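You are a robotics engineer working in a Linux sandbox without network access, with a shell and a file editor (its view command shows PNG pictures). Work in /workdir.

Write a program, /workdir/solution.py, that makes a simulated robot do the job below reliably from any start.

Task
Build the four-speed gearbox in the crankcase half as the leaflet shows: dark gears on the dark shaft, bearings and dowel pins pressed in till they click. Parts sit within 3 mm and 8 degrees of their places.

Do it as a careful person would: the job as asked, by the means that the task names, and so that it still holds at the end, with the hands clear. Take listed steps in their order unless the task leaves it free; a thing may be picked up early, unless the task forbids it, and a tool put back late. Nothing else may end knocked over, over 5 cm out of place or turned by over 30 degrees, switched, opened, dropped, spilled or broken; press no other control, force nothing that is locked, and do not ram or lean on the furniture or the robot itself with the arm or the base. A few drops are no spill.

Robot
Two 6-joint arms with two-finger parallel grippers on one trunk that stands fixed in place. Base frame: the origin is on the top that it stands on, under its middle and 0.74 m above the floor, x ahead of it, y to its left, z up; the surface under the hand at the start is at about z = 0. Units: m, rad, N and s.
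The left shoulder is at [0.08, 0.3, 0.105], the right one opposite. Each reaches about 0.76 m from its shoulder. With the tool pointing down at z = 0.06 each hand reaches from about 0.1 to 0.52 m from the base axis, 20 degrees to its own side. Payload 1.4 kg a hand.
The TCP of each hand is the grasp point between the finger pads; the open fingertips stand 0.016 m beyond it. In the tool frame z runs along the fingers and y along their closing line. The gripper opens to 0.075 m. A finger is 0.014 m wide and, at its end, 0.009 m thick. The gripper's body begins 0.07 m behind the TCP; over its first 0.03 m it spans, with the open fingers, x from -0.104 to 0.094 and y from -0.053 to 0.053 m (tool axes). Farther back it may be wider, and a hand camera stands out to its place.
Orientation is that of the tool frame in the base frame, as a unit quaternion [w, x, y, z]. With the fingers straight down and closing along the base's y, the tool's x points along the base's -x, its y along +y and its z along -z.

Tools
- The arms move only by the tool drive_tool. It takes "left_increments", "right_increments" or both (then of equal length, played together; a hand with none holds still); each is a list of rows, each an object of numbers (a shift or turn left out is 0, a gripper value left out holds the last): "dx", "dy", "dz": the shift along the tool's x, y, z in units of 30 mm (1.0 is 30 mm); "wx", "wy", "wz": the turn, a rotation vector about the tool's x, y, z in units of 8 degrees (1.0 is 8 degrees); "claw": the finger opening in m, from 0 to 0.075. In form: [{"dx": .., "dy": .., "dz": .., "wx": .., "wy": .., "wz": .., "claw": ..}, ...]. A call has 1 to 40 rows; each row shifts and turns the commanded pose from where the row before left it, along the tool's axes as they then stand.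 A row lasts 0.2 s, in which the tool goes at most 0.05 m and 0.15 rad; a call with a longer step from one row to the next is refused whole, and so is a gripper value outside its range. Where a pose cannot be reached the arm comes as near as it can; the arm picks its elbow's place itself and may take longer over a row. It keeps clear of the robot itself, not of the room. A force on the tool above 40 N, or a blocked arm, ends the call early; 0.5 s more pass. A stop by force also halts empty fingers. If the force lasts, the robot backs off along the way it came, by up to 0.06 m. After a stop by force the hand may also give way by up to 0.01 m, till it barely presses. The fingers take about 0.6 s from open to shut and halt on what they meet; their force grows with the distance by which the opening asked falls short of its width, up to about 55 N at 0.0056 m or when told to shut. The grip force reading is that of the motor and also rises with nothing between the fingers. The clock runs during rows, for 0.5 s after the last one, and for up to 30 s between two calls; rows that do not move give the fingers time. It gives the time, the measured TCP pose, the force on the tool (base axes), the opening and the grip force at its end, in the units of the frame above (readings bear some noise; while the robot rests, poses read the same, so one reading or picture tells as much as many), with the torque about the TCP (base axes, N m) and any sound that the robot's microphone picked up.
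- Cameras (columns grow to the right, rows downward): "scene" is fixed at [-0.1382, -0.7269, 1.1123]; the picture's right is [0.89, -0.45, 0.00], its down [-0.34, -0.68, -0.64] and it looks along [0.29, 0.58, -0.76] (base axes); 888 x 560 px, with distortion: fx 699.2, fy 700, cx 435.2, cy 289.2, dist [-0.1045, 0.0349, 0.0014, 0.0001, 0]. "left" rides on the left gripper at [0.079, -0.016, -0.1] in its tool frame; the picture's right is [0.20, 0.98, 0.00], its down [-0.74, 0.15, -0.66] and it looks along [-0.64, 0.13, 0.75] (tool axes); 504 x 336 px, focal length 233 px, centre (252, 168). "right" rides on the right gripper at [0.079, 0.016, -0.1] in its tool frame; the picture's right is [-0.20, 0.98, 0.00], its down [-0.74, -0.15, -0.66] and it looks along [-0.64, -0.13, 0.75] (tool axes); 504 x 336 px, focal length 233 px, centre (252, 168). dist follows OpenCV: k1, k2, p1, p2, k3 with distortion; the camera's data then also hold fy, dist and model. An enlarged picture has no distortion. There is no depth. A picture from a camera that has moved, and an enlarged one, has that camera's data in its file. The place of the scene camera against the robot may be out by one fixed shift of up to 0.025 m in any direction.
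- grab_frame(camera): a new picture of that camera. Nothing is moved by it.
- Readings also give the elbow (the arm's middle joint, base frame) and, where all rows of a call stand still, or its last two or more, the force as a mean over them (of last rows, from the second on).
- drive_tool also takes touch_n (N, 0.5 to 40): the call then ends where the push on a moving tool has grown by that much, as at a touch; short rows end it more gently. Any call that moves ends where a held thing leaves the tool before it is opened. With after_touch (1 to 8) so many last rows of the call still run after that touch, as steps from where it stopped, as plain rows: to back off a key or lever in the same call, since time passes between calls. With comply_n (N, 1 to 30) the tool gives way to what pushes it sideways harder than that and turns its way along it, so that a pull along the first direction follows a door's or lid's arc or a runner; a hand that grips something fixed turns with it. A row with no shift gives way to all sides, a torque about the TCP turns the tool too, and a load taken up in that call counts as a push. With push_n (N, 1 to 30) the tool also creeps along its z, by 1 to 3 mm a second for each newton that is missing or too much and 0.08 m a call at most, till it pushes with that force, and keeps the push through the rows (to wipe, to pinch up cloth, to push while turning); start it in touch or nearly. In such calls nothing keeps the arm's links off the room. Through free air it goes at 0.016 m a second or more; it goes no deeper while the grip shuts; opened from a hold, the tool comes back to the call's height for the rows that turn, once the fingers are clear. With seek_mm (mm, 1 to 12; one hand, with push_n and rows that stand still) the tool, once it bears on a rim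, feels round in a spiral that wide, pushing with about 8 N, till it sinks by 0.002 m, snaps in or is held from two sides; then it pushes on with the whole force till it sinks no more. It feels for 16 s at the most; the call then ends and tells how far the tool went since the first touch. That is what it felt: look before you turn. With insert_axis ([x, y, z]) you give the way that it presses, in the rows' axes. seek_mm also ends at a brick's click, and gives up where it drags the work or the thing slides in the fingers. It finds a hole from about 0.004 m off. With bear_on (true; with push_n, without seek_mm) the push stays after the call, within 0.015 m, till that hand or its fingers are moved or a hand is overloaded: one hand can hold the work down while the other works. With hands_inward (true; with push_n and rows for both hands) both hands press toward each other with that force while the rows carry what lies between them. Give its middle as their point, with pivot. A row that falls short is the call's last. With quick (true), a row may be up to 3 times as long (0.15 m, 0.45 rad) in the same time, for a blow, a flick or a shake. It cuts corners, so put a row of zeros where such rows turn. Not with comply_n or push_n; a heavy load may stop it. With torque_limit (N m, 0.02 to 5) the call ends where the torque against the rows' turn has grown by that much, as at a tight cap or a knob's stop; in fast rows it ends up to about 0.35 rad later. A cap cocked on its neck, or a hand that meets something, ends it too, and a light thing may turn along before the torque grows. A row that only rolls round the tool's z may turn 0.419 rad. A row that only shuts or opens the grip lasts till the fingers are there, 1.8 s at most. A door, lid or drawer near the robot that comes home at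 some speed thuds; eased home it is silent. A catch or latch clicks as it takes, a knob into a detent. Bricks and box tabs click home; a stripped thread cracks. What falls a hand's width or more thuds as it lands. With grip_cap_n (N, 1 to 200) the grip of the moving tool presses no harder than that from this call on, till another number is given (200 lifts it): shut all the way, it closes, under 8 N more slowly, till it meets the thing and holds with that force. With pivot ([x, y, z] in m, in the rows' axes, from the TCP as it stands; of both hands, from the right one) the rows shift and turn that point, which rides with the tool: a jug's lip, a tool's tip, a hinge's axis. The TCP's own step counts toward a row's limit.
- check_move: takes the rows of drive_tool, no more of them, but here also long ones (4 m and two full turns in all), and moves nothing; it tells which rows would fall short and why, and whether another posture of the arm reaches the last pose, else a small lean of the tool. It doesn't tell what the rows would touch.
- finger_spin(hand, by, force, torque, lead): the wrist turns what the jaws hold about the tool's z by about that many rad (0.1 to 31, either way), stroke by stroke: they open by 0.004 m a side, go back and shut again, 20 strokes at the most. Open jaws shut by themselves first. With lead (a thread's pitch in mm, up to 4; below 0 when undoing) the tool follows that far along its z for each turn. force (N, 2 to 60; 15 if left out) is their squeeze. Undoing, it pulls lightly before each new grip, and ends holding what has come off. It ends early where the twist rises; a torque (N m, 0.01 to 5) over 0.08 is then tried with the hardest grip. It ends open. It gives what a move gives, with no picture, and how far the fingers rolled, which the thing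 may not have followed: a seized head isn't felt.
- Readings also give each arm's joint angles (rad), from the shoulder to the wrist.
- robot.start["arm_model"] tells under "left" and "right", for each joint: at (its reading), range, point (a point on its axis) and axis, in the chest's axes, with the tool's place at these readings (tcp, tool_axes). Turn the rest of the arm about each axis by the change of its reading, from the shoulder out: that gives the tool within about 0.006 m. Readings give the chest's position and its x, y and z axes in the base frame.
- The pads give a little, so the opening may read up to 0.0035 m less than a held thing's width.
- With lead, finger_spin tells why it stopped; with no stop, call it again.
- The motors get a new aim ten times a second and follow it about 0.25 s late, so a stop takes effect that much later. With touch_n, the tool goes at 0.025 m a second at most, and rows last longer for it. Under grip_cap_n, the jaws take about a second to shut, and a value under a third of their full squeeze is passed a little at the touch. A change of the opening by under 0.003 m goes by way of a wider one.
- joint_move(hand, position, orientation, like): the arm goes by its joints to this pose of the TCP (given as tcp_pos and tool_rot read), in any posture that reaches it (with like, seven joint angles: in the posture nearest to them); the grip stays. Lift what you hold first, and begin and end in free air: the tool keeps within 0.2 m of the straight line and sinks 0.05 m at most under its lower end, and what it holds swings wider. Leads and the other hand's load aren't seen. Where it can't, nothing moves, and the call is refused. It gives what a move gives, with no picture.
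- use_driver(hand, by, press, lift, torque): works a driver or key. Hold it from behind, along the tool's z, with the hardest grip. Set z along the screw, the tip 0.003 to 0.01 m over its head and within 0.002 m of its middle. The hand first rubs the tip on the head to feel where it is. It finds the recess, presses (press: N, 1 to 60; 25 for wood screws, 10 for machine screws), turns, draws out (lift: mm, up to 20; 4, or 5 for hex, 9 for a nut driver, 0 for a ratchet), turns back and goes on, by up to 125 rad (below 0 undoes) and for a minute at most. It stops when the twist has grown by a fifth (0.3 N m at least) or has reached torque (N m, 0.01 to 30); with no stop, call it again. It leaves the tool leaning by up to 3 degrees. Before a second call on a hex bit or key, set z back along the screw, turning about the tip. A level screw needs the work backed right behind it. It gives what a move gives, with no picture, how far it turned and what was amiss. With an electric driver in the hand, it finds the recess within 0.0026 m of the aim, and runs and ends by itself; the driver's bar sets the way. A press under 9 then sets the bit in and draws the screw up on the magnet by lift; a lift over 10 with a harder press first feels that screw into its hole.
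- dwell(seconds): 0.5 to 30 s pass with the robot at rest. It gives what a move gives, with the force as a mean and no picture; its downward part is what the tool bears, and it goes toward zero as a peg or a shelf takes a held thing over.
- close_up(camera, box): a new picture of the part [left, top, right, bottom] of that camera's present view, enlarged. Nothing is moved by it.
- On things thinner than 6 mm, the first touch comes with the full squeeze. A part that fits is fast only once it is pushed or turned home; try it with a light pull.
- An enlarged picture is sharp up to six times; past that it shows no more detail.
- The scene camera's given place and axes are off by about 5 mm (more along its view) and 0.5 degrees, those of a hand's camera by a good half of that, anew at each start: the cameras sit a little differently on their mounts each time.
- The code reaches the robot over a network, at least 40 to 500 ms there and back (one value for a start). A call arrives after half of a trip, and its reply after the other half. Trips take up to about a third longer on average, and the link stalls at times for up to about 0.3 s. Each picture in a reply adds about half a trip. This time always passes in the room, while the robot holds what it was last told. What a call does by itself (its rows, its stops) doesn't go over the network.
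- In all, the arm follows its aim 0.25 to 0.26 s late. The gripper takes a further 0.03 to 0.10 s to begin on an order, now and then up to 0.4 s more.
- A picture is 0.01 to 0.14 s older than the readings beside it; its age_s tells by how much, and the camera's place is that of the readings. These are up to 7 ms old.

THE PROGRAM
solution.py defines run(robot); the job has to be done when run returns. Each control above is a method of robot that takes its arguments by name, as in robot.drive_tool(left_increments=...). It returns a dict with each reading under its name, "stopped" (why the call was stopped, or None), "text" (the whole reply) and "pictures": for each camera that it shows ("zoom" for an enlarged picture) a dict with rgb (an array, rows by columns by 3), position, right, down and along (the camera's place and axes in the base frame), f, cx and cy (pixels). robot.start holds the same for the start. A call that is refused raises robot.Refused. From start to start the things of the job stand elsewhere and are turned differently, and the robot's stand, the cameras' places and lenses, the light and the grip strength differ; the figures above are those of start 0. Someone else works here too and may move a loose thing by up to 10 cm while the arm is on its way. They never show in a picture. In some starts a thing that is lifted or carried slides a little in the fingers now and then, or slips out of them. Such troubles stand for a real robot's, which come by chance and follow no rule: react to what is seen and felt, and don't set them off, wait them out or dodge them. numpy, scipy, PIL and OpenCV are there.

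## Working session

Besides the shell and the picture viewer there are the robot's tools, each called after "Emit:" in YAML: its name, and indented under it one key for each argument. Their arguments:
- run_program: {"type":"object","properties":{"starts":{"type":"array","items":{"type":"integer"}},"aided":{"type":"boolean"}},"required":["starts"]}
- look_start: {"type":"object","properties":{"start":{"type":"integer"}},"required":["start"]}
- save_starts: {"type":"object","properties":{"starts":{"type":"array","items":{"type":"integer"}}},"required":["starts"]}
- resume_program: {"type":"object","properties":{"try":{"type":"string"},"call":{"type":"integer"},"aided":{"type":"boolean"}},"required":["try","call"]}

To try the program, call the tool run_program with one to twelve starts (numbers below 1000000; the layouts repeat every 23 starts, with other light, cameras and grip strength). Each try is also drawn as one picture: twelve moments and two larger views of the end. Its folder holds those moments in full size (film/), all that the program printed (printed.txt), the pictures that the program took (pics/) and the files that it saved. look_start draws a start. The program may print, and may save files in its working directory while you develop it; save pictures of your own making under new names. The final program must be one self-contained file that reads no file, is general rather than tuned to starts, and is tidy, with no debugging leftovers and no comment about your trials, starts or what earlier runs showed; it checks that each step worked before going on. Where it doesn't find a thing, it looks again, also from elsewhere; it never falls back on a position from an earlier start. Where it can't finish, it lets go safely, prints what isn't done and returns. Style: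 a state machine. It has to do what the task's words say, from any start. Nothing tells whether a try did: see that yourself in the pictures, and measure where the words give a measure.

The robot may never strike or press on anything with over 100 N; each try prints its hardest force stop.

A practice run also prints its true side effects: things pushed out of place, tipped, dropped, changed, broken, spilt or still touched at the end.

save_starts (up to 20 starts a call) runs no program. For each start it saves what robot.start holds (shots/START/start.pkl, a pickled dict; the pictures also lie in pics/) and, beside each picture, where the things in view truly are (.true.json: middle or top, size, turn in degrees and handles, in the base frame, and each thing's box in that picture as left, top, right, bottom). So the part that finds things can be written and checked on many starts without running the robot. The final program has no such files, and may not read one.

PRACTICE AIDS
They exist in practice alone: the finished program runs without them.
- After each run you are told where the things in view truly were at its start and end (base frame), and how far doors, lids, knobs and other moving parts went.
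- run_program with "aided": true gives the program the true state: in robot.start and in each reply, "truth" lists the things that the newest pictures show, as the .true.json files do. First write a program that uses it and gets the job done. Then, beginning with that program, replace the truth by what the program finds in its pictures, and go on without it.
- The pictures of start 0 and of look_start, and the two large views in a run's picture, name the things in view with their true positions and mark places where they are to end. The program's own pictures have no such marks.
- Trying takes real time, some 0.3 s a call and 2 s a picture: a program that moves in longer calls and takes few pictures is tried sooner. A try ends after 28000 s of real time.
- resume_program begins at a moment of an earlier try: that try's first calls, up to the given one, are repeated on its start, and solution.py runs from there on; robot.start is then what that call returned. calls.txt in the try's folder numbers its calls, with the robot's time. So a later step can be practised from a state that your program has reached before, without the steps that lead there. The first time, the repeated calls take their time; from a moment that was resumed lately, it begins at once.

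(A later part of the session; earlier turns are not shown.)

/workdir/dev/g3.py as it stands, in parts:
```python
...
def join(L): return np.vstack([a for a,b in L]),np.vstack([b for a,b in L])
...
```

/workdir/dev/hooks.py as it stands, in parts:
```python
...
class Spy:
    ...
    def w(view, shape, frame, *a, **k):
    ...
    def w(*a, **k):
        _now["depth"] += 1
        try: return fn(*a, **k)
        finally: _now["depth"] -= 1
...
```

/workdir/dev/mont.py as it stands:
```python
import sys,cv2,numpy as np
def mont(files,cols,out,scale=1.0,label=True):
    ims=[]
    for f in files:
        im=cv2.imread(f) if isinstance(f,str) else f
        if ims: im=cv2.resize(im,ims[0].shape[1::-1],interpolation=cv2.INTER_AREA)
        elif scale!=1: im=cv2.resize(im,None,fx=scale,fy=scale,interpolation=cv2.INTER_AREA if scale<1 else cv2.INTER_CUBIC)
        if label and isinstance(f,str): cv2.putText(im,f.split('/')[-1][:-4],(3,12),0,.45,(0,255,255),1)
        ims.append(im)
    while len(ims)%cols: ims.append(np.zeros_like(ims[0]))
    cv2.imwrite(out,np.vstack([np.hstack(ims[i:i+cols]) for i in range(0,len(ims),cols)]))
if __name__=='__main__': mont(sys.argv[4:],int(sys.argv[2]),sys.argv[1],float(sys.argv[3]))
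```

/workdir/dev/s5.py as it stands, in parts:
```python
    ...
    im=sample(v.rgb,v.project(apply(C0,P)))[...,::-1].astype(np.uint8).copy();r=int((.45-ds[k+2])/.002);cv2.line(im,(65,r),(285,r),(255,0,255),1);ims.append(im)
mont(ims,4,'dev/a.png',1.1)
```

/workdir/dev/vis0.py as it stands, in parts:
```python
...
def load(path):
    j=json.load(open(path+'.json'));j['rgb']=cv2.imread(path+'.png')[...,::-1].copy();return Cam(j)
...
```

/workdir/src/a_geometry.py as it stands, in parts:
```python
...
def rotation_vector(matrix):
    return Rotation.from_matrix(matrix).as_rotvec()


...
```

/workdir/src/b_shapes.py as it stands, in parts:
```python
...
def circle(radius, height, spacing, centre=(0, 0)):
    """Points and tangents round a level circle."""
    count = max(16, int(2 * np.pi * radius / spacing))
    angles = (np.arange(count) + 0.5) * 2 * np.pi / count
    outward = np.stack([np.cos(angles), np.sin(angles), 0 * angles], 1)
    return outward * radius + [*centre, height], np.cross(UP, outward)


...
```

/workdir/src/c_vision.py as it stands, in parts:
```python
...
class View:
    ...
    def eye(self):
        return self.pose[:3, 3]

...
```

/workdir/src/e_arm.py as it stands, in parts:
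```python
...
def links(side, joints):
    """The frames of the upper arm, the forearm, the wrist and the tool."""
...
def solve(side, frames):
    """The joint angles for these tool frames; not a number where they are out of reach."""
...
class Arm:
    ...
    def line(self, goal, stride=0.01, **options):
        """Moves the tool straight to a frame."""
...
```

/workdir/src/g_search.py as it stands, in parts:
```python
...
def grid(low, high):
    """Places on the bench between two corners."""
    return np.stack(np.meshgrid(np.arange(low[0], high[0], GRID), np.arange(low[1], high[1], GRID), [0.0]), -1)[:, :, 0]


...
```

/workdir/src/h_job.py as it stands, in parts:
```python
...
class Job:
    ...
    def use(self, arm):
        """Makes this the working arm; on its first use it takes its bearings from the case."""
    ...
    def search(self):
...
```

```bash
cd /workdir; tail -12 /tmp/mock2/log.txt | cut -c1-200; for r in runs/010_*; do echo $r; grep -E "CHOOSE|plan|EXC|truth|height|missing|RECOVER" $r/log.txt | cut -c1-150 | tail -40; done
```

```text
 413  526.0   height -15.6
 413  526.0 RELEASE 
 416  529.5 CHECK 
 417  529.5   fit Case q0.90 n400 d [0. 0. 0.] [0. 0. 0.] at [ 348.4 -278.9    0. ] z [0. 0.]
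 418  529.5   fit dowel pin q0.90 n400 d [0. 0. 0.] [-0.  0. -0.] at [ 318.4 -188.6   41. ] z [-0.  0.]
 418  529.5    
 418  529.5 CHOOSE ('dowel pin', 'far pin')
 418  529.5 RETIRE 
 420  537.7 Not done: dowel pin (far pin).

 420  537.7 calib left [0. 0. 0. 0. 0. 0. 0. 0. 0. 0. 0. 0. 0.] [0. 0. 0.] [0. 0. 0.]
 420  537.7 calib right [ 0.  0.  0. -0. -0.  0. -0. -0.  0.  0. -0. -0. -0.] [-0. -0.  0.] [-0. -0.  0.]
runs/010_start0
 107  265.7    truth [ 252. -108.    5.] tilt 0 z [0. 9.]
 121  286.4   height 6.0
 138  306.7    truth [360. 142.  31.] tilt 0 z [26. 35.]
 138  306.7 CHOOSE ('main shaft', 'main')
 139  314.7   plan right  cost 2.0 tilt 30.0 spins 36.0 59.8 short 0.0 from [471.2 -98.1] to [378.8 164.9  26. ]
 141  319.1    truth [ 454. -117.   54.] tilt 0 z [  6. 102.]
 165  353.9   height 3.7
 170  358.1    truth [360. 142.  74.] tilt 0 z [ 26. 122.]
 170  358.1 CHOOSE ('counter shaft', 'counter')
 170  358.1   plan right  cost 1.3 tilt 25.0 spins 24.0 71.8 short 0.0 from [ 463.6 -151. ] to [378.6 124.4  26. ]
 172  364.1    truth [ 441. -170.   54.] tilt 0 z [  6. 102.]
 193  395.7   height 32.4
 205  410.5   height 1.7
 210  414.9    truth [360. 102.  74.] tilt 0 z [ 26. 122.]
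 210  414.9 CHOOSE ('white bright gear', 'counter')
 211  422.8   plan left  cost 8.1 tilt 15.0 spins 0.0 -48.2 short 18.1 from [448.7 331.7] to [378.6 124.4  35. ]
 213  426.8    truth [428. 307.   8.] tilt 0 z [ 0. 15.]
 231  455.1   height 109.0
 240  469.7   height 23.2
 245  475.3    truth [360. 102.  43.] tilt 0 z [35. 50.]
 245  475.3 CHOOSE ('kick shaft', 'kick')
 245  475.3   plan left  cost 0.3 tilt 15.0 spins -84.0 -48.2 short 0.0 from [152.7 -11.4] to [378.5  77.4  26. ]
 247  481.0    truth [128. -43.  55.] tilt 0 z [  0. 109.]
 271  515.0   height 32.7
 283  530.8   height 33.2
 295  546.6   height 36.7
 307  562.7   height 34.2
 319  578.2   height 0.1
 324  582.7    truth [360.  55.  81.] tilt 0 z [ 26. 135.]
 324  582.7 CHOOSE ('red dark gear', 'main')
 324  582.7   plan left  cost 6.8 tilt 20.0 spins 12.0 -84.2 short 0.0 from [508.2 428.9] to [378.8 164.9  50. ]
 326  589.1    truth [488. 405.   8.] tilt 0 z [ 0. 15.]
 351  628.0   height 2.7
 356  633.9    truth [360. 142.  58.] tilt 0 z [50. 65.]
 356  633.9 CHOOSE ('red bright gear', 'counter')
 356  633.9   plan left  cost 7.1 tilt 15.0 spins -60.0 -84.2 short 0.0 from [222.2  64.9] to [378.6 124.4  50. ]
 358  639.7    truth [200.  47.   8.] tilt 0 z [ 0. 15.]
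 376  668.5   height 2.0
 381  674.3    truth [360. 102.  58.] tilt 0 z [50. 65.]
 381  674.3 CHOOSE ('yellow dark gear', 'main')
runs/010_start2
   7   13.0   case [ 349.5 -281.3    0. ] card [ 506.5 -241.3    0. ] missing ['bearing', 'main shaft', 'counter shaft', 'kick shaft', 'white bright g
  29   92.9   case [ 349.5 -281.3    0. ] card [ 506.5 -241.3    0. ] missing []
  29   92.9 CHOOSE ('bearing', 'main')
  29   92.9   plan right  cost 6.7 tilt 5.0 spins -84.0 -72.5 short 7.7 from [ 249.8 -576.2] to [ 349.8 -240.9   26. ]
  31   97.9    truth [ 246. -211.    5.] tilt 0 z [0. 9.]
  48  121.2   height 27.2
  57  132.3   height 28.4
  65  142.6   height 30.9
  75  155.0   height 28.1
  84  165.7   height 6.3
  98  181.5    truth [ 246. -211.    5.] tilt 0 z [0. 9.]
  98  181.5 CHOOSE ('bearing', 'counter')
  98  181.5   plan right  cost 6.8 tilt 5.0 spins 96.0 83.5 short 7.7 from [ 236.3 -193.7] to [ 349.5 -281.3   26. ]
 100  191.7    truth [ 246. -211.    5.] tilt 0 z [0. 9.]
 118  214.2   height 4.5
 132  235.0    truth [ 360. -298.   31.] tilt 0 z [26. 35.]
 132  235.0 CHOOSE ('main shaft', 'main')
 132  235.0   plan right  cost 0.5 tilt 20.0 spins -12.0 11.5 short 0.0 from [ 435.5 -443.5] to [ 349.8 -240.9   26. ]
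 134  240.3    truth [ 444. -455.   54.] tilt 0 z [  6. 102.]
 153  265.9   height 0.4
 158  270.0    truth [ 360. -258.   74.] tilt 0 z [ 26. 122.]
 158  270.0 CHOOSE ('counter shaft', 'counter')
 158  270.0   plan right  cost 0.9 tilt 20.0 spins -24.0 -0.5 short 0.0 from [ 438.2 -501.8] to [ 349.5 -281.3   26. ]
 160  275.2    truth [ 445. -510.   54.] tilt 0 z [  6. 102.]
 179  301.8   height 0.4
 184  306.3    truth [ 360. -298.   74.] tilt 0 z [ 26. 122.]
 184  306.3 CHOOSE ('white bright gear', 'counter')
 184  306.3   plan right  cost 8.0 tilt 15.0 spins 60.0 -48.5 short 25.7 from [158.  -32.8] to [ 349.5 -281.3   35. ]
 186  312.7    truth [167. -51.   8.] tilt 0 z [ 0. 15.]
 195  326.5   EXC Interrupted('stopped in row 14 (right hand): the held thing left the tool; the commanded pose is now the measured one') ['carry:1637
 195  326.5 RECOVER 
runs/010_start4
   7   14.0   case [349.7  93.2   0. ] card [540.7 103.2   0. ] missing ['bearing', 'main shaft', 'counter shaft', 'kick shaft', 'white bright gear', 
  21   72.5   case [349.7  93.2   0. ] card [540.7 103.2   0. ] missing []
  21   72.5 CHOOSE ('bearing', 'main')
  25   86.8   plan left  cost 6.2 tilt 5.0 spins -72.0 -72.1 short 7.7 from [214.7 145.3] to [349.8 133.7  26. ]
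  27   93.7    truth [224. 153.   5.] tilt 0 z [0. 9.]
  45  123.4   height 4.7
  63  148.4    truth [360. 142.  31.] tilt 0 z [26. 35.]
  63  148.4 CHOOSE ('bearing', 'counter')
  63  148.4   plan left  cost 6.1 tilt 10.0 spins -60.0 -84.1 short 7.6 from [ 295.4 -124.2] to [349.7  93.2  26. ]
  65  156.0    truth [360. 142.  31.] tilt 0 z [26. 35.]
  89  194.5   height 26.3
  98  208.5   height 28.9
 110  226.5   height 26.9
 118  239.4   height 25.7
 126  252.2   height 25.9
 126  252.2 RECOVER 
```

```bash
cd /workdir && awk '$1>=38 && $1<=98' runs/010_start2/log.txt | cut -c1-170 | grep -v TEXT | sed 's/  */ /g; s/ w [0-9.]* [0-9.]*//'
```

```text
 38 105.6 fit bearing q0.71 n213 d [ 0.6 -0.3 1.1] [-0. 0.6 -8.1] at [ 247.8 -573. 19. ] z [ 0.9 -0.5]
 38 105.6 hold [ 0.7 -0.1 19.4] [-5.3 0.7] w 29.9
 38 105.6 CARRY 
 39 110.6 . drive r 19 p [ 357.1 -261.2 77. ] F [-0.6 0.4 -0.1] 
 40 110.6 fit Case q0.77 n611 d [1.2 1.4 0.7] [-0. 0.2 0.2] at [ 350.7 -279.9 0.7] z [0.2 0. ]
 41 110.6 fit bearing q0.73 n214 d [0. 0.1 0. ] [ 0.1 -0. -0.8] at [ 348.6 -244.6 59.7] z [0. 0.2]
 41 110.6 hold [ 0.8 -0.1 19.4] [-5.4 0.7] w 29.9
 41 110.6 INSERT 
 42 112.8 . drive r 1 p [ 357.1 -259.4 69.9] F [ 0.6 -0.1 0.3] 
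 43 114.1 . drive r 3 p [ 358.5 -257.4 55.8] F [ 1.3 -0.4 0.7] 
 44 115.2 . drive r 2 p [ 358.5 -257.4 55.3] F [ 2.7 1.1 -0.2] 
 45 116.2 . drive r 2 p [ 358. -257.4 55.6] F [ 0. -0.9 -2.2] 
 46 117.3 . drive r 2 p [ 357.3 -257.7 57.3] F [ 1.4 -1. -0.6] 
 46 117.3 settle True 4 [0. 0. 1.4]
 47 119.5 . drive r 7 p [ 354.4 -257.7 53.1] F [ 0.6 -1.6 9.2] 
 47 119.5 contact line miss [-3. 0. 7.3] F [ 0.6 -1.6 9.2]
 48 121.2 . drive r 5 p [ 355.8 -258.1 71. ] F [-0.3 -0.2 -0.6] 
 48 121.2 height 27.2
 48 121.2 CARRY 
 49 122.9 . drive r 5 p [ 356.1 -256.5 74.7] F [ 0.4 -0.6 -1.2] 
 50 122.9 fit Case q0.78 n615 d [-0.5 0. -0.1] [0.1 0.2 0. ] at [ 349. -281.3 -0.1] z [ 0.2 -0.1]
 51 122.9 fit bearing q0.72 n212 d [-0. 0. 0.] [ 0.3 -0.1 -3.5] at [ 347.8 -239.6 57.4] z [ 0.3 -0.3]
 51 122.9 hold [ 0.8 -0.1 19.3] [-5.6 0.6] w 29.9
 51 122.9 INSERT 
 52 125.0 . drive r 1 p [ 356.3 -257.5 70.3] F [-0.1 0.5 -0.1] 
 53 126.3 . drive r 3 p [ 359.2 -258.3 55.8] F [ 0.3 -0.2 1. ] 
 54 127.4 . drive r 2 p [ 359.3 -257.3 55.8] F [1.9 1. 0.7] 
 55 128.5 . drive r 2 p [ 356.6 -258. 57.1] F [ 1.6 0.7 -0.6] 
 55 128.5 settle True 3 [-0.3 -0.2 1.4]
 56 130.6 . drive r 7 p [ 355.5 -258.3 53.1] F [ 0.6 -0.7 7.9] 
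 56 130.6 contact line miss [-1.6 -0.5 7.5] F [ 0.6 -0.7 7.9]
 57 132.3 . drive r 5 p [ 355.3 -257.5 72. ] F [-0.1 -0.4 -2.3] 
 57 132.3 height 28.4
 57 132.3 CARRY 
 58 134.1 . drive r 5 p [ 356.8 -258.5 75.5] F [ 0. 0.2 -0.8] 
 59 134.1 fit Case q0.77 n618 d [-0.1 -0.1 0.2] [ 0. 0.1 -0.1] at [ 349.4 -281.4 0.2] z [ 0.1 -0. ]
 60 134.1 fit bearing q0.71 n211 d [ 0. -0. -0.] [-0.1 0.1 0.4] at [ 348.2 -241.4 58.1] z [0.2 0.1]
 60 134.1 hold [ 0.8 -0.1 19.3] [-5.6 0.7] w 29.9
 60 134.1 INSERT 
 61 136.3 . drive r 1 p [ 357.4 -258. 71.2] F [0. 0. 0.3] 
 62 137.6 . drive r 3 p [ 358.1 -258.2 52.5] F [ 0.3 -0.3 0.3] 
 63 138.8 . drive r 2 p [ 357.2 -257.6 56.3] F [-0.7 -0.2 -1.2] 
 63 138.8 settle True 2 [0.1 0.3 0.3]
 64 140.9 . drive r 7 p [ 358.3 -257.3 49.8] F [-0.5 -0.6 3.6] 
 64 140.9 contact line miss [1.5 0.6 4.6] F [-0.5 -0.6 3.6]
 65 142.6 . drive r 5 p [ 357.1 -258.6 74.2] F [ 0.3 -0.1 -1. ] 
 65 142.6 height 30.9
 65 142.6 CARRY 
 66 144.3 . drive r 5 p [ 356.1 -257.2 74.9] F [-2.4 -1.5 -2.6] 
 67 144.3 fit Case q0.76 n617 d [-0.1 1.1 0.3] [0.2 0.2 0.1] at [ 349.4 -280.2 0.3] z [ 0.2 -0.2]
 68 144.3 fit bearing q0.71 n212 d [-0. 0. -0.] [ 0. -0. -3.] at [ 347.8 -240.8 57.4] z [ 0.3 -0.1]
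 68 144.3 hold [ 0.8 -0.1 19.4] [-5.6 0.7] w 29.9
 68 144.3 INSERT 
 69 146.6 . drive r 1 p [ 359.3 -257.5 72.4] F [ 0.8 -1. 0.4] 
 70 147.9 . drive r 3 p [ 357.8 -257.1 55.4] F [ 0.4 -0.1 0.9] 
 71 149.0 . drive r 2 p [ 357.6 -256.7 55.7] F [2.8 0.3 0.4] 
 72 150.1 . drive r 2 p [ 356.6 -257.5 56.7] F [-1.2 0.1 0. ] 
 73 151.2 . drive r 2 p [ 356.8 -257.2 56.4] F [ 0.7 -0.3 -0.3] 
 73 151.2 settle True 4 [-0.3 0.1 0.2]
 74 153.3 . drive r 7 p [ 356.3 -257.2 52.9] F [ 0.3 -0.8 7.9] 
 74 153.3 contact line miss [-0.8 0.1 7.3] F [ 0.3 -0.8 7.9]
 75 155.0 . drive r 5 p [ 356.8 -256.9 71.8] F [-0.1 -1.1 -1.7] 
 75 155.0 height 28.1
 75 155.0 CARRY 
 76 156.8 . drive r 5 p [ 356.3 -257.1 75.6] F [-0.3 0.1 -1.4] 
 77 156.8 fit Case q0.77 n615 d [-0. -0.8 -0.1] [-0.1 0.1 -0. ] at [ 349.5 -282.2 -0.1] z [0.1 0.1]
 78 156.8 fit bearing q0.72 n212 d [ 0. -0. -0.] [-0. -0. -1.9] at [ 347.8 -240.1 58. ] z [ 0.3 -0.3]
 78 156.8 hold [ 0.8 -0.1 19.4] [-5.6 0.6] w 29.9
 78 156.8 INSERT 
 79 159.0 . drive r 1 p [ 357.1 -257.5 71. ] F [-0.7 0. 0.3] 
 80 160.3 . drive r 3 p [ 359.4 -258.1 56.3] F [0.8 1.5 0.1] 
 81 161.4 . drive r 2 p [ 356.4 -257.8 55.1] F [0. 0. 0.2] 
 82 162.5 . drive r 2 p [ 356.4 -258. 54.9] F [ 1.8 -0.6 -0.3] 
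 83 163.6 . drive r 2 p [ 357. -257.8 56.9] F [ 0.4 -0.2 -2. ] 
 83 163.6 settle True 4 [-0.2 -0. 0.7]
 84 165.7 . drive r 7 p [ 358.6 -257.8 49.7] F [0.6 0.1 6.1] 
 84 165.7 contact line miss [ 1.7 -0. 4.3] F [0.6 0.1 6.1]
 84 165.7 height 6.3
 84 165.7 RELEASE 
 85 166.6 . drive r 1 p [ 358.7 -258.1 49.5] F [0.3 0.6 2.2] 
 86 167.7 . drive r 1 p [ 358.9 -257.7 49.6] F [-0.2 0.2 -0.2] 
 87 169.2 . drive r 4 p [ 359.2 -257.8 72. ] F [ 0. 0.1 -1.2] 
 87 169.2 PRESS 
 88 171.5 . drive r 5 p [ 357.9 -256. 72.4] F [-1.6 0.8 -0.8] 
 89 171.5 fit Case q0.79 n536 d [-0.4 -0.1 0.4] [ 0.1 0.4 -0.2] at [ 349.2 -281.5 0.4] z [ 0.4 -0.1]
 90 173.7 . drive r 3 p [ 360.1 -257.8 62. ] F [0.1 0.3 0.4] 
 91 174.8 . drive r 2 p [ 358.4 -256.6 60.3] F [-0.3 -0.2 0.9] 
 91 174.8 settle True 2 [ 0.4 0.7 -0. ]
 92 176.3 . drive r 4 p [ 357.2 -258. 52.6] F [0.3 0. 2.8] 
 92 176.3 contact line miss [-0.6 -0.8 1.3] F [0.3 0. 2.8]
 93 177.8 . drive r 4 p [ 357. -258.5 51.6] F [ 0. -0.1 11.1] {'heard': 'snap'}
 93 177.8 bear 10 [ 0. -0.1 11.1] [ 348.9 -241.6 51.8] True
 94 178.7 . drive r 1 p [ 357.1 -257.3 51.4] F [ 0.7 -0.2 2.5] 
 95 179.8 . drive r 2 p [ 356.5 -258.1 65.4] F [-0.1 0. -1.3] 
 96 181.5 . drive r 5 p [ 357.4 -258.2 86.4] F [-0.1 0.3 -1. ] 
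 96 181.5 CHECK 
 97 181.5 fit Case q0.76 n830 d [-0.9 0.7 -0.4] [-0. 0.1 0.2] at [ 348.6 -280.6 -0.4] z [0.1 0. ]
 98 181.5 fit bearing q0.65 n223 d [-0.1 -0.1 1.1] [-0.2 0.1 0.8] at [ 349.8 -241. 27.1] z [0.1 0.2]
 98 181.5 truth [ 246. -211. 5.] tilt 0 z [0. 9.]
 98 181.5 CHOOSE ('bearing', 'counter')
 98 181.5 plan right cost 6.8 tilt 5.0 spins 96.0 83.5 short 7.7 from [ 236.3 -193.7] to [ 349.5 -281.3 26. ]
 98 181.5 APPROACH 
```

```bash
cd /workdir && cat > dev/k4.py <<'EOF'
from common import *
import matplotlib;matplotlib.use('Agg');import matplotlib.pyplot as plt
def jac(side,q):
    T=links(side,q)[-1];J=[]
    for e in np.eye(6):
        T2=links(side,q+1e-6*e)[-1];J.append(np.r_[T2[:3,3]-T[:3,3],rotation_vector(T2[:3,:3]@T[:3,:3].T)]/1e-6)
    return np.array(J).T
sets=[('010_start0','left'),('010_start0','right'),('010_start2','right'),('010_start4','left')]
fig,ax=plt.subplots(5,6,figsize=(20,14))
for row,(r,hh) in enumerate(sets):
    side=1 if hh=='left' else -1;R=[]
    for c,h,cmd,T,F,M,st in pickle.load(open(f'runs/{r}/rec.pkl','rb')):
        if st: break
        if h==hh: q=solve(side,T);R.append((c,solve(side,cmd),q,-jac(side,q).T@np.r_[F,M],np.linalg.norm(F),T[2,3]))
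    qc,q,tau,F,z=[np.array([x[k] for x in R]) for k in range(1,6)];e=(qc-q)[1:]*1000;dq=np.diff(q,axis=0)*1000;free=(F[1:]<3.3)
    for j in range(6):
        ax[row,j].scatter(np.arcsinh(dq[free,j]/2),e[free,j],c=np.arange(len(e))[free],s=12,cmap='jet');ax[row,j].grid();ax[row,j].set_title(f'{r} {hh} j{j}')
        ax[4,j].scatter(e[:,j],tau[1:,j],s=6);ax[4,j].grid()
plt.tight_layout();plt.savefig('dev/a.png',dpi=85)
EOF
python3 dev/k4.py 2>&1 | tail -3
```

```text
    import matplotlib;matplotlib.use('Agg');import matplotlib.pyplot as plt
    ^^^^^^^^^^^^^^^^^
ModuleNotFoundError: No module named 'matplotlib'
```

```bash
cd /workdir && cat > dev/plot.py <<'EOF'
import cv2,numpy as np
def scatter(x,y,c=None,xr=None,yr=None,title='',size=(300,230),xs=None,ys=None):
    W,H=size;im=np.full((H,W,3),255,np.uint8);x=np.asarray(x);y=np.asarray(y)
    xr=xr or (x.min()-1e-9,x.max()+1e-9);yr=yr or (y.min()-1e-9,y.max()+1e-9)
    fx=lambda v:int((v-xr[0])/(xr[1]-xr[0])*(W-1));fy=lambda v:int((yr[1]-v)/(yr[1]-yr[0])*(H-1))
    for st,r,f,vert in((xs,xr,fx,1),(ys,yr,fy,0)):
        st=st or 10**np.floor(np.log10((r[1]-r[0])/2))
        for g in np.arange(np.ceil(r[0]/st),r[1]/st)*st:
            col=(120,120,120) if abs(g)<1e-9 else (225,225,225)
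            cv2.line(im,*(((f(g),0),(f(g),H)) if vert else ((0,f(g)),(W,f(g)))),col,1)
            cv2.putText(im,f'{g:g}',(f(g)+1,H-3) if vert else (1,f(g)-1),0,.3,(0,0,0),1)
    c=np.zeros(len(x)) if c is None else np.asarray(c,float);c=((c-c.min())/(np.ptp(c)+1e-9)*255).astype(np.uint8);cols=cv2.applyColorMap(c[:,None],cv2.COLORMAP_JET)[:,0]
    for a,b,k in zip(x,y,cols):
        if np.isfinite(a+b): cv2.circle(im,(fx(a),fy(b)),2,tuple(map(int,k*.8)),-1,cv2.LINE_AA)
    cv2.putText(im,title,(25,12),0,.4,(0,0,0),1);cv2.rectangle(im,(0,0),(W-1,H-1),(0,0,0));return im
EOF
cat > dev/k4.py <<'EOF'
from common import *
from plot import scatter
def jac(side,q):
    T=links(side,q)[-1];J=[]
    for e in np.eye(6):
        T2=links(side,q+1e-6*e)[-1];J.append(np.r_[T2[:3,3]-T[:3,3],rotation_vector(T2[:3,:3]@T[:3,:3].T)]/1e-6)
    return np.array(J).T
def load(r,hh):
    side=1 if hh=='left' else -1;R=[]
    for c,h,cmd,T,F,M,st in pickle.load(open(f'runs/{r}/rec.pkl','rb')):
        if st: break
        if h==hh: q=solve(side,T);R.append((c,solve(side,cmd),q,-jac(side,q).T@np.r_[F,M],np.linalg.norm(F),T[2,3]))
    return [np.array([x[k] for x in R]) for k in range(6)]
if __name__=='__main__':
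    sets=[('010_start0','left'),('010_start0','right'),('010_start2','right'),('010_start4','left')]
    ims=[];E=[];Tau=[];S=[]
    for row,(r,hh) in enumerate(sets):
        c,qc,q,tau,F,z=load(r,hh);e=(qc-q)[1:]*1000;dq=np.diff(q,axis=0)*1000;free=(F[1:]<3.3)
        ims+=[scatter(np.arcsinh(dq[free,j]/2),e[free,j],np.arange(len(e))[free],(-7,7),(-32,32),f'{r} {hh} j{j}',xs=2,ys=10) for j in range(6)];E+=list(e);Tau+=list(tau[1:]);S+=[row]*len(e)
    E=np.array(E);Tau=np.array(Tau);ims+=[scatter(E[:,j],Tau[:,j],S) for j in range(6)]
    mont(ims,6,'dev/a.png')
EOF
python3 dev/k4.py 2>&1 | tail -3
```

```text
(no output)
```

View /workdir/dev/a.png

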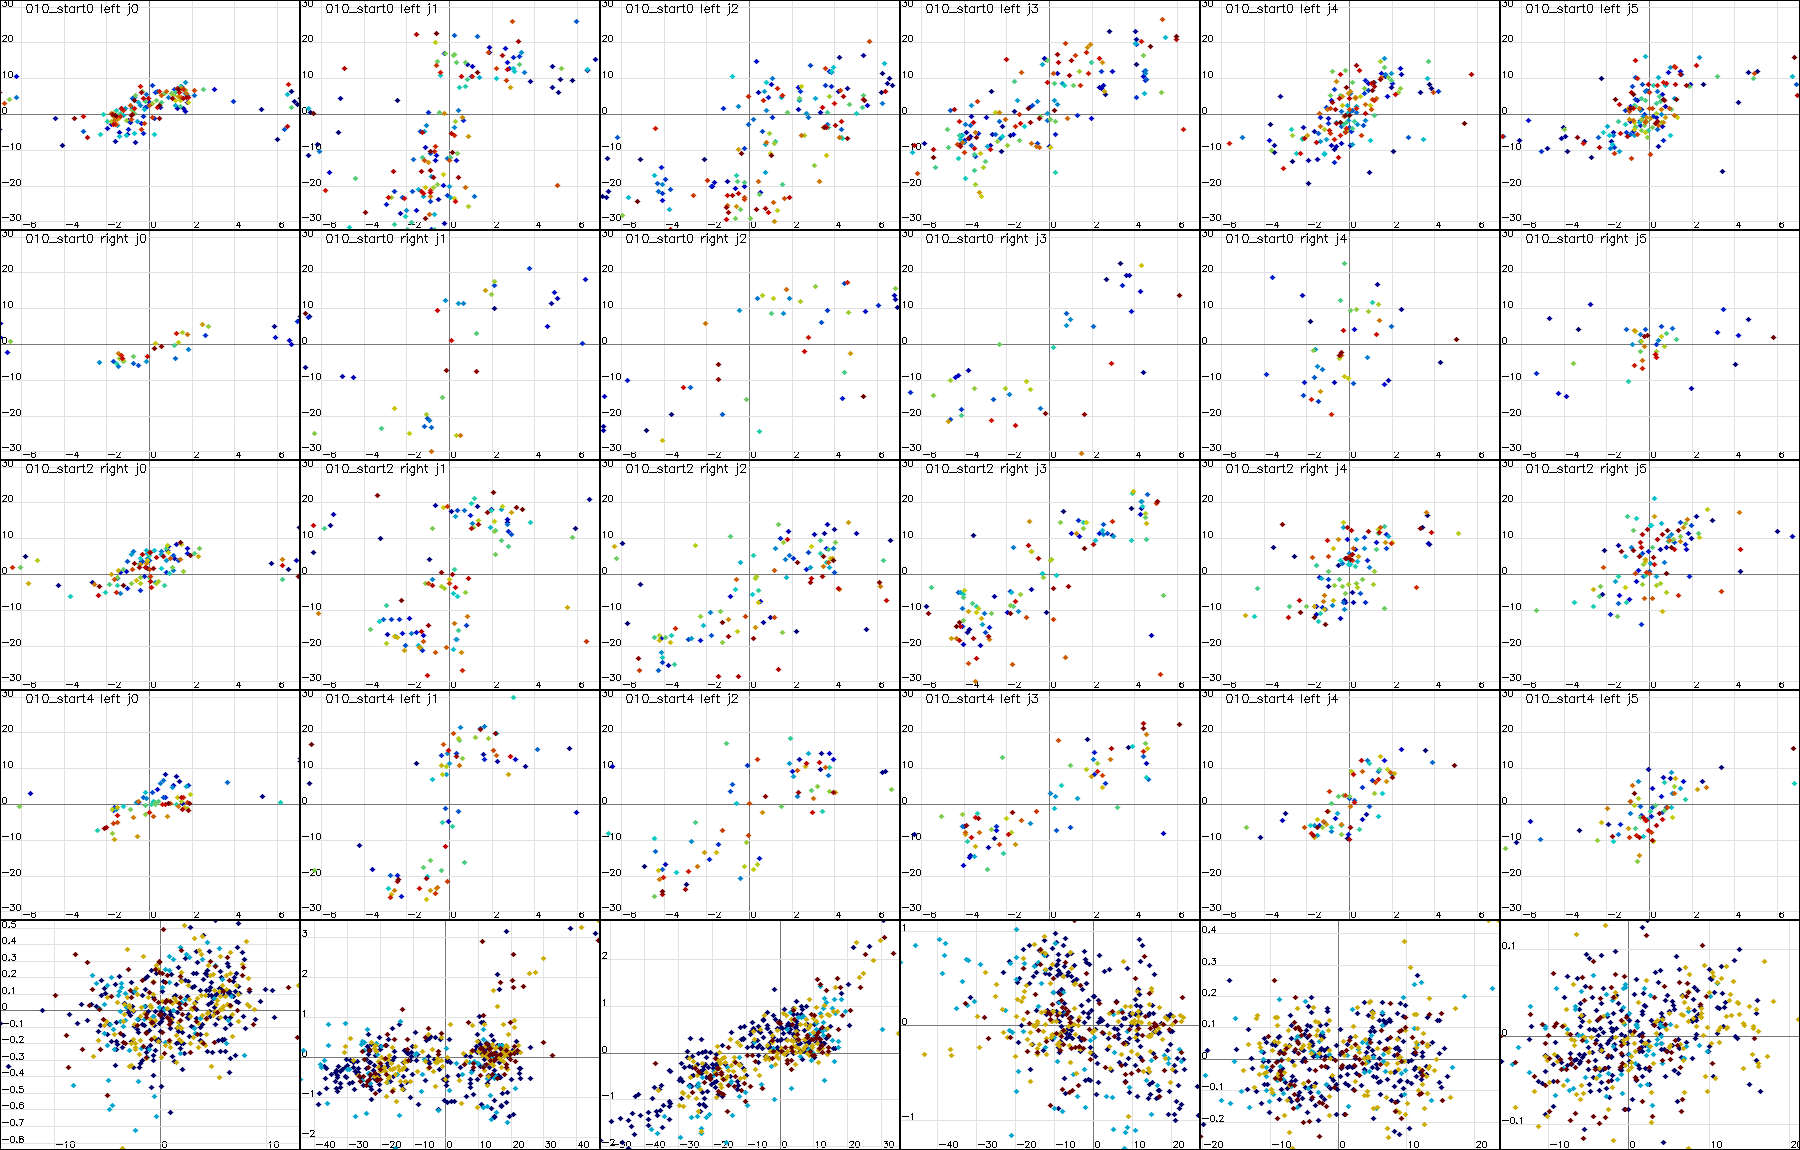

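```bash
cd /workdir && cat > dev/ins.py <<'EOF'
import sys,re,glob
for r in sorted(glob.glob(f'runs/{sys.argv[1]}_*')):
    print(r);st=None;out=''
    for l in open(r+'/log.txt'):
        l=re.sub(' +',' ',l.strip());w=l.split(' ')
        if len(w)<3: continue
        if w[2].isupper() and w[2]!='TEXT': st=w[2]
        if w[2]=='CHOOSE': name=' '.join(w[3:])
        if w[2]=='plan': print(' ',name,w[3],re.search('tilt.*short \S+',l).group(0))
        if st=='CARRY' and w[2]=='fit' and ('Case' in l or 'shaft' in l and 'shaft' not in name): out+=' '+w[3][:4]+re.search(r'q\S+',l).group(0)+re.search(r'd (\[.*?\])',l).group(1)
        if st=='INSERT':
            if w[2]=='settle': out+=' s'+w[4]+re.search(r'\[.*\]',l).group(0)
            if w[2]=='contact': out+=' c'+re.search(r'\[.*?\]',l).group(0)+'F'+l.split('F')[1].strip().strip('[]').split()[-1]
            if w[2]=='height': print('     ',w[0],out,'h',w[3]);out=''
EOF
python3 dev/ins.py 010
```

```text
runs/010_start0
  ('bearing', 'main') left tilt 5.0 spins -84.0 -72.2 short 7.7
      84  Caseq0.75[-0.2 -2.4 -1.2] s2[ 0.3 -0.2 -0.1] c[-0.7 0.1 6. ]F9.8 h 24.4
      90  Caseq0.74[1.5 1.5 0.1] s1[0.5 0.1 0.4] c[0.4 0.1 2.7]F5.1 h 4.7
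  ('bearing', 'counter') left tilt 10.0 spins -60.0 -84.2 short 7.6
      121  Caseq0.78[ 0.6 -2. -0.8] s1[ 0.4 0.2 -0. ] c[0.4 0.3 4. ]F6.6 h 6.0
  ('main shaft', 'main') right tilt 30.0 spins 36.0 59.8 short 0.0
      165  Caseq0.81[ 1.4 -2. 1.9] s6[1.5 0.3 3.5] c[-0.9 0.3 4.1]F-0.5 c[ 0.3 -0.6 5.7]F-0.2 h 3.7
  ('counter shaft', 'counter') right tilt 25.0 spins 24.0 71.8 short 0.0
      193  Caseq0.81[ 0.8 1.1 -1.6] s6[ 1.5 0.5 -0.9] c[-1.2 1.2 9.3]F2.4 h 32.4
      205  Caseq0.79[-1.9 1. -1. ] s6[ 0.3 -1.3 -1.8] c[0.1 1.9 0.1]F-0.3 c[1.7 0.5 3.7]F0.9 h 1.7
  ('white bright gear', 'counter') left tilt 15.0 spins 0.0 -48.2 short 18.1
      231  Caseq0.76[ 1.8 -0.8 0.4] counq0.84[ 0.1 0.1 -0.1] counq0.74[ 0.2 0.2 -0. ] counq0.07[0. 0. 0.] s5[-0. -0.1 0.5] c[ 2.7 -3. 8.1]F2.6 h 109.0
      240  Caseq0.78[-0.3 -0.5 -0.5] counq0.83[ 0.1 0.1 -0.2] counq0.11[-0. -0. -0.] counq0.68[ 0.1 0.1 -0. ] s2[ 0.2 0.5 -0. ] c[-0.8 -0.1 1.2]F-0.7 c[-0.5 0.2 0.1]F-1.6 c[-0.2 -1.2 5.2]F0.4 h 23.2
  ('kick shaft', 'kick') left tilt 15.0 spins -84.0 -48.2 short 0.0
      271  Caseq0.82[ 0.4 0.1 -0.2] s6[ 0. -1.9 1.1] c[-1.4 -0.5 6.3]F0.8 h 32.7
      283  Caseq0.83[0.1 0.3 0.2] s6[-0.3 1.8 -1.7] c[ 1.6 -2.5 6.1]F2. h 33.2
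      295  Caseq0.83[-0. 0.3 0.7] s6[-0.4 -0.8 -0.3] c[ 1.7 -3.1 6. ]F0.3 h 36.7
      307  Caseq0.82[-0.7 -0.3 -0.2] s6[-0.1 2.9 -0.3] c[ 0.1 -0.6 4.8]F0.1 h 34.2
      319  Caseq0.84[0.2 0.3 0.1] s6[ 1.4 -1.2 0.3] c[1.4 0.9 0.6]F-1.5 c[0.8 0.1 2.1]F2.7 h 0.1
  ('red dark gear', 'main') left tilt 20.0 spins 12.0 -84.2 short 0.0
      351  Caseq0.83[-0.9 -2. -0.3] mainq0.74[-0.1 -0. -0. ] mainq0.14[-0.1 -0. -0. ] mainq0.14[-0.1 -0. -0. ] s4[ 0.2 0.4 -0.2] c[ 0.7 -0.5 3.1]F-0.3 c[ 1.2 -0.3 1.8]F0.4 c[2.1 0.2 4.7]F0.7 h 2.7
  ('red bright gear', 'counter') left tilt 15.0 spins -60.0 -84.2 short 0.0
      376  Caseq0.87[ 0.6 0.1 -0.5] counq0.69[-0.2 -0. -0.4] counq0.49[-0.1 -0. 0. ] counq0.14[-0. -0. 0.] s1[ 0.6 -0.2 1.4] c[-0.1 0.6 -0.7]F-0.3 c[ 0.4 0.2 -1.2]F0. c[ 1. -0.7 4. ]F-0.6 h 2.0
runs/010_start2
  ('bearing', 'main') right tilt 5.0 spins -84.0 -72.5 short 7.7
      48  Caseq0.77[1.2 1.4 0.7] s4[0. 0. 1.4] c[-3. 0. 7.3]F9.2 h 27.2
      57  Caseq0.78[-0.5 0. -0.1] s3[-0.3 -0.2 1.4] c[-1.6 -0.5 7.5]F7.9 h 28.4
      65  Caseq0.77[-0.1 -0.1 0.2] s2[0.1 0.3 0.3] c[1.5 0.6 4.6]F3.6 h 30.9
      75  Caseq0.76[-0.1 1.1 0.3] s4[-0.3 0.1 0.2] c[-0.8 0.1 7.3]F7.9 h 28.1
      84  Caseq0.77[-0. -0.8 -0.1] s4[-0.2 -0. 0.7] c[ 1.7 -0. 4.3]F6.1 h 6.3
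  ('bearing', 'counter') right tilt 5.0 spins 96.0 83.5 short 7.7
      118  Caseq0.78[ 1.4 3.2 -0.2] s6[1.5 1.1 1. ] c[-0.4 -1. 2.5]F4.5 h 4.5
  ('main shaft', 'main') right tilt 20.0 spins -12.0 11.5 short 0.0
      153  Caseq0.80[ 2.4 -0.8 -3.7] s5[0.1 0.3 0.3] c[ 1. -0.6 1.7]F-0.7 c[ 1. -0. 2.4]F3.4 h 0.4
  ('counter shaft', 'counter') right tilt 20.0 spins -24.0 -0.5 short 0.0
      179  Caseq0.81[ 2.7 0.1 -2.4] s4[ 0.2 -0.2 0.2] c[ 1. -0.5 2.1]F-0.3 c[ 0.7 -0.1 2.4]F-0.9 h 0.4
  ('white bright gear', 'counter') right tilt 15.0 spins 60.0 -48.5 short 25.7
runs/010_start4
  ('bearing', 'main') left tilt 5.0 spins -72.0 -72.1 short 7.7
      45  Caseq0.77[ 1.7 0.5 -0.4] s6[-0.1 1.5 1.3] c[-1.2 -1.4 2.7]F5.9 h 4.7
  ('bearing', 'counter') left tilt 10.0 spins -60.0 -84.1 short 7.6
      89  Caseq0.79[ 0. -0.9 -0.5] s6[ 0.7 -0.7 -0. ] c[ 3.2 -0.8 6.1]F5.5 h 26.3
      98  Caseq0.78[1.4 2. 0.4] s3[ 0.2 -0. 0.2] c[ 3. -1.5 5.9]F5.7 h 28.9
      110  Caseq0.79[-0.9 -1.1 -0.1] s6[ 0.2 -1.3 -0.6] c[0.3 0.6 5.9]F8.8 h 26.9
      118  Caseq0.78[ 0. -0.4 -0.4] s2[-0.1 -0.3 -0.4] c[0.4 1.3 5.8]F6.2 h 25.7
      126  Caseq0.79[ 0.6 0.8 -0. ] s2[ 0.5 -0.1 -0.6] c[1.3 0.6 6. ]F8. h 25.9/workdir/dev/ins.py:9: SyntaxWarning: invalid escape sequence '\S'
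  if w[2]=='plan': print(' ',name,w[3],re.search('tilt.*short \S+',l).group(0))
```

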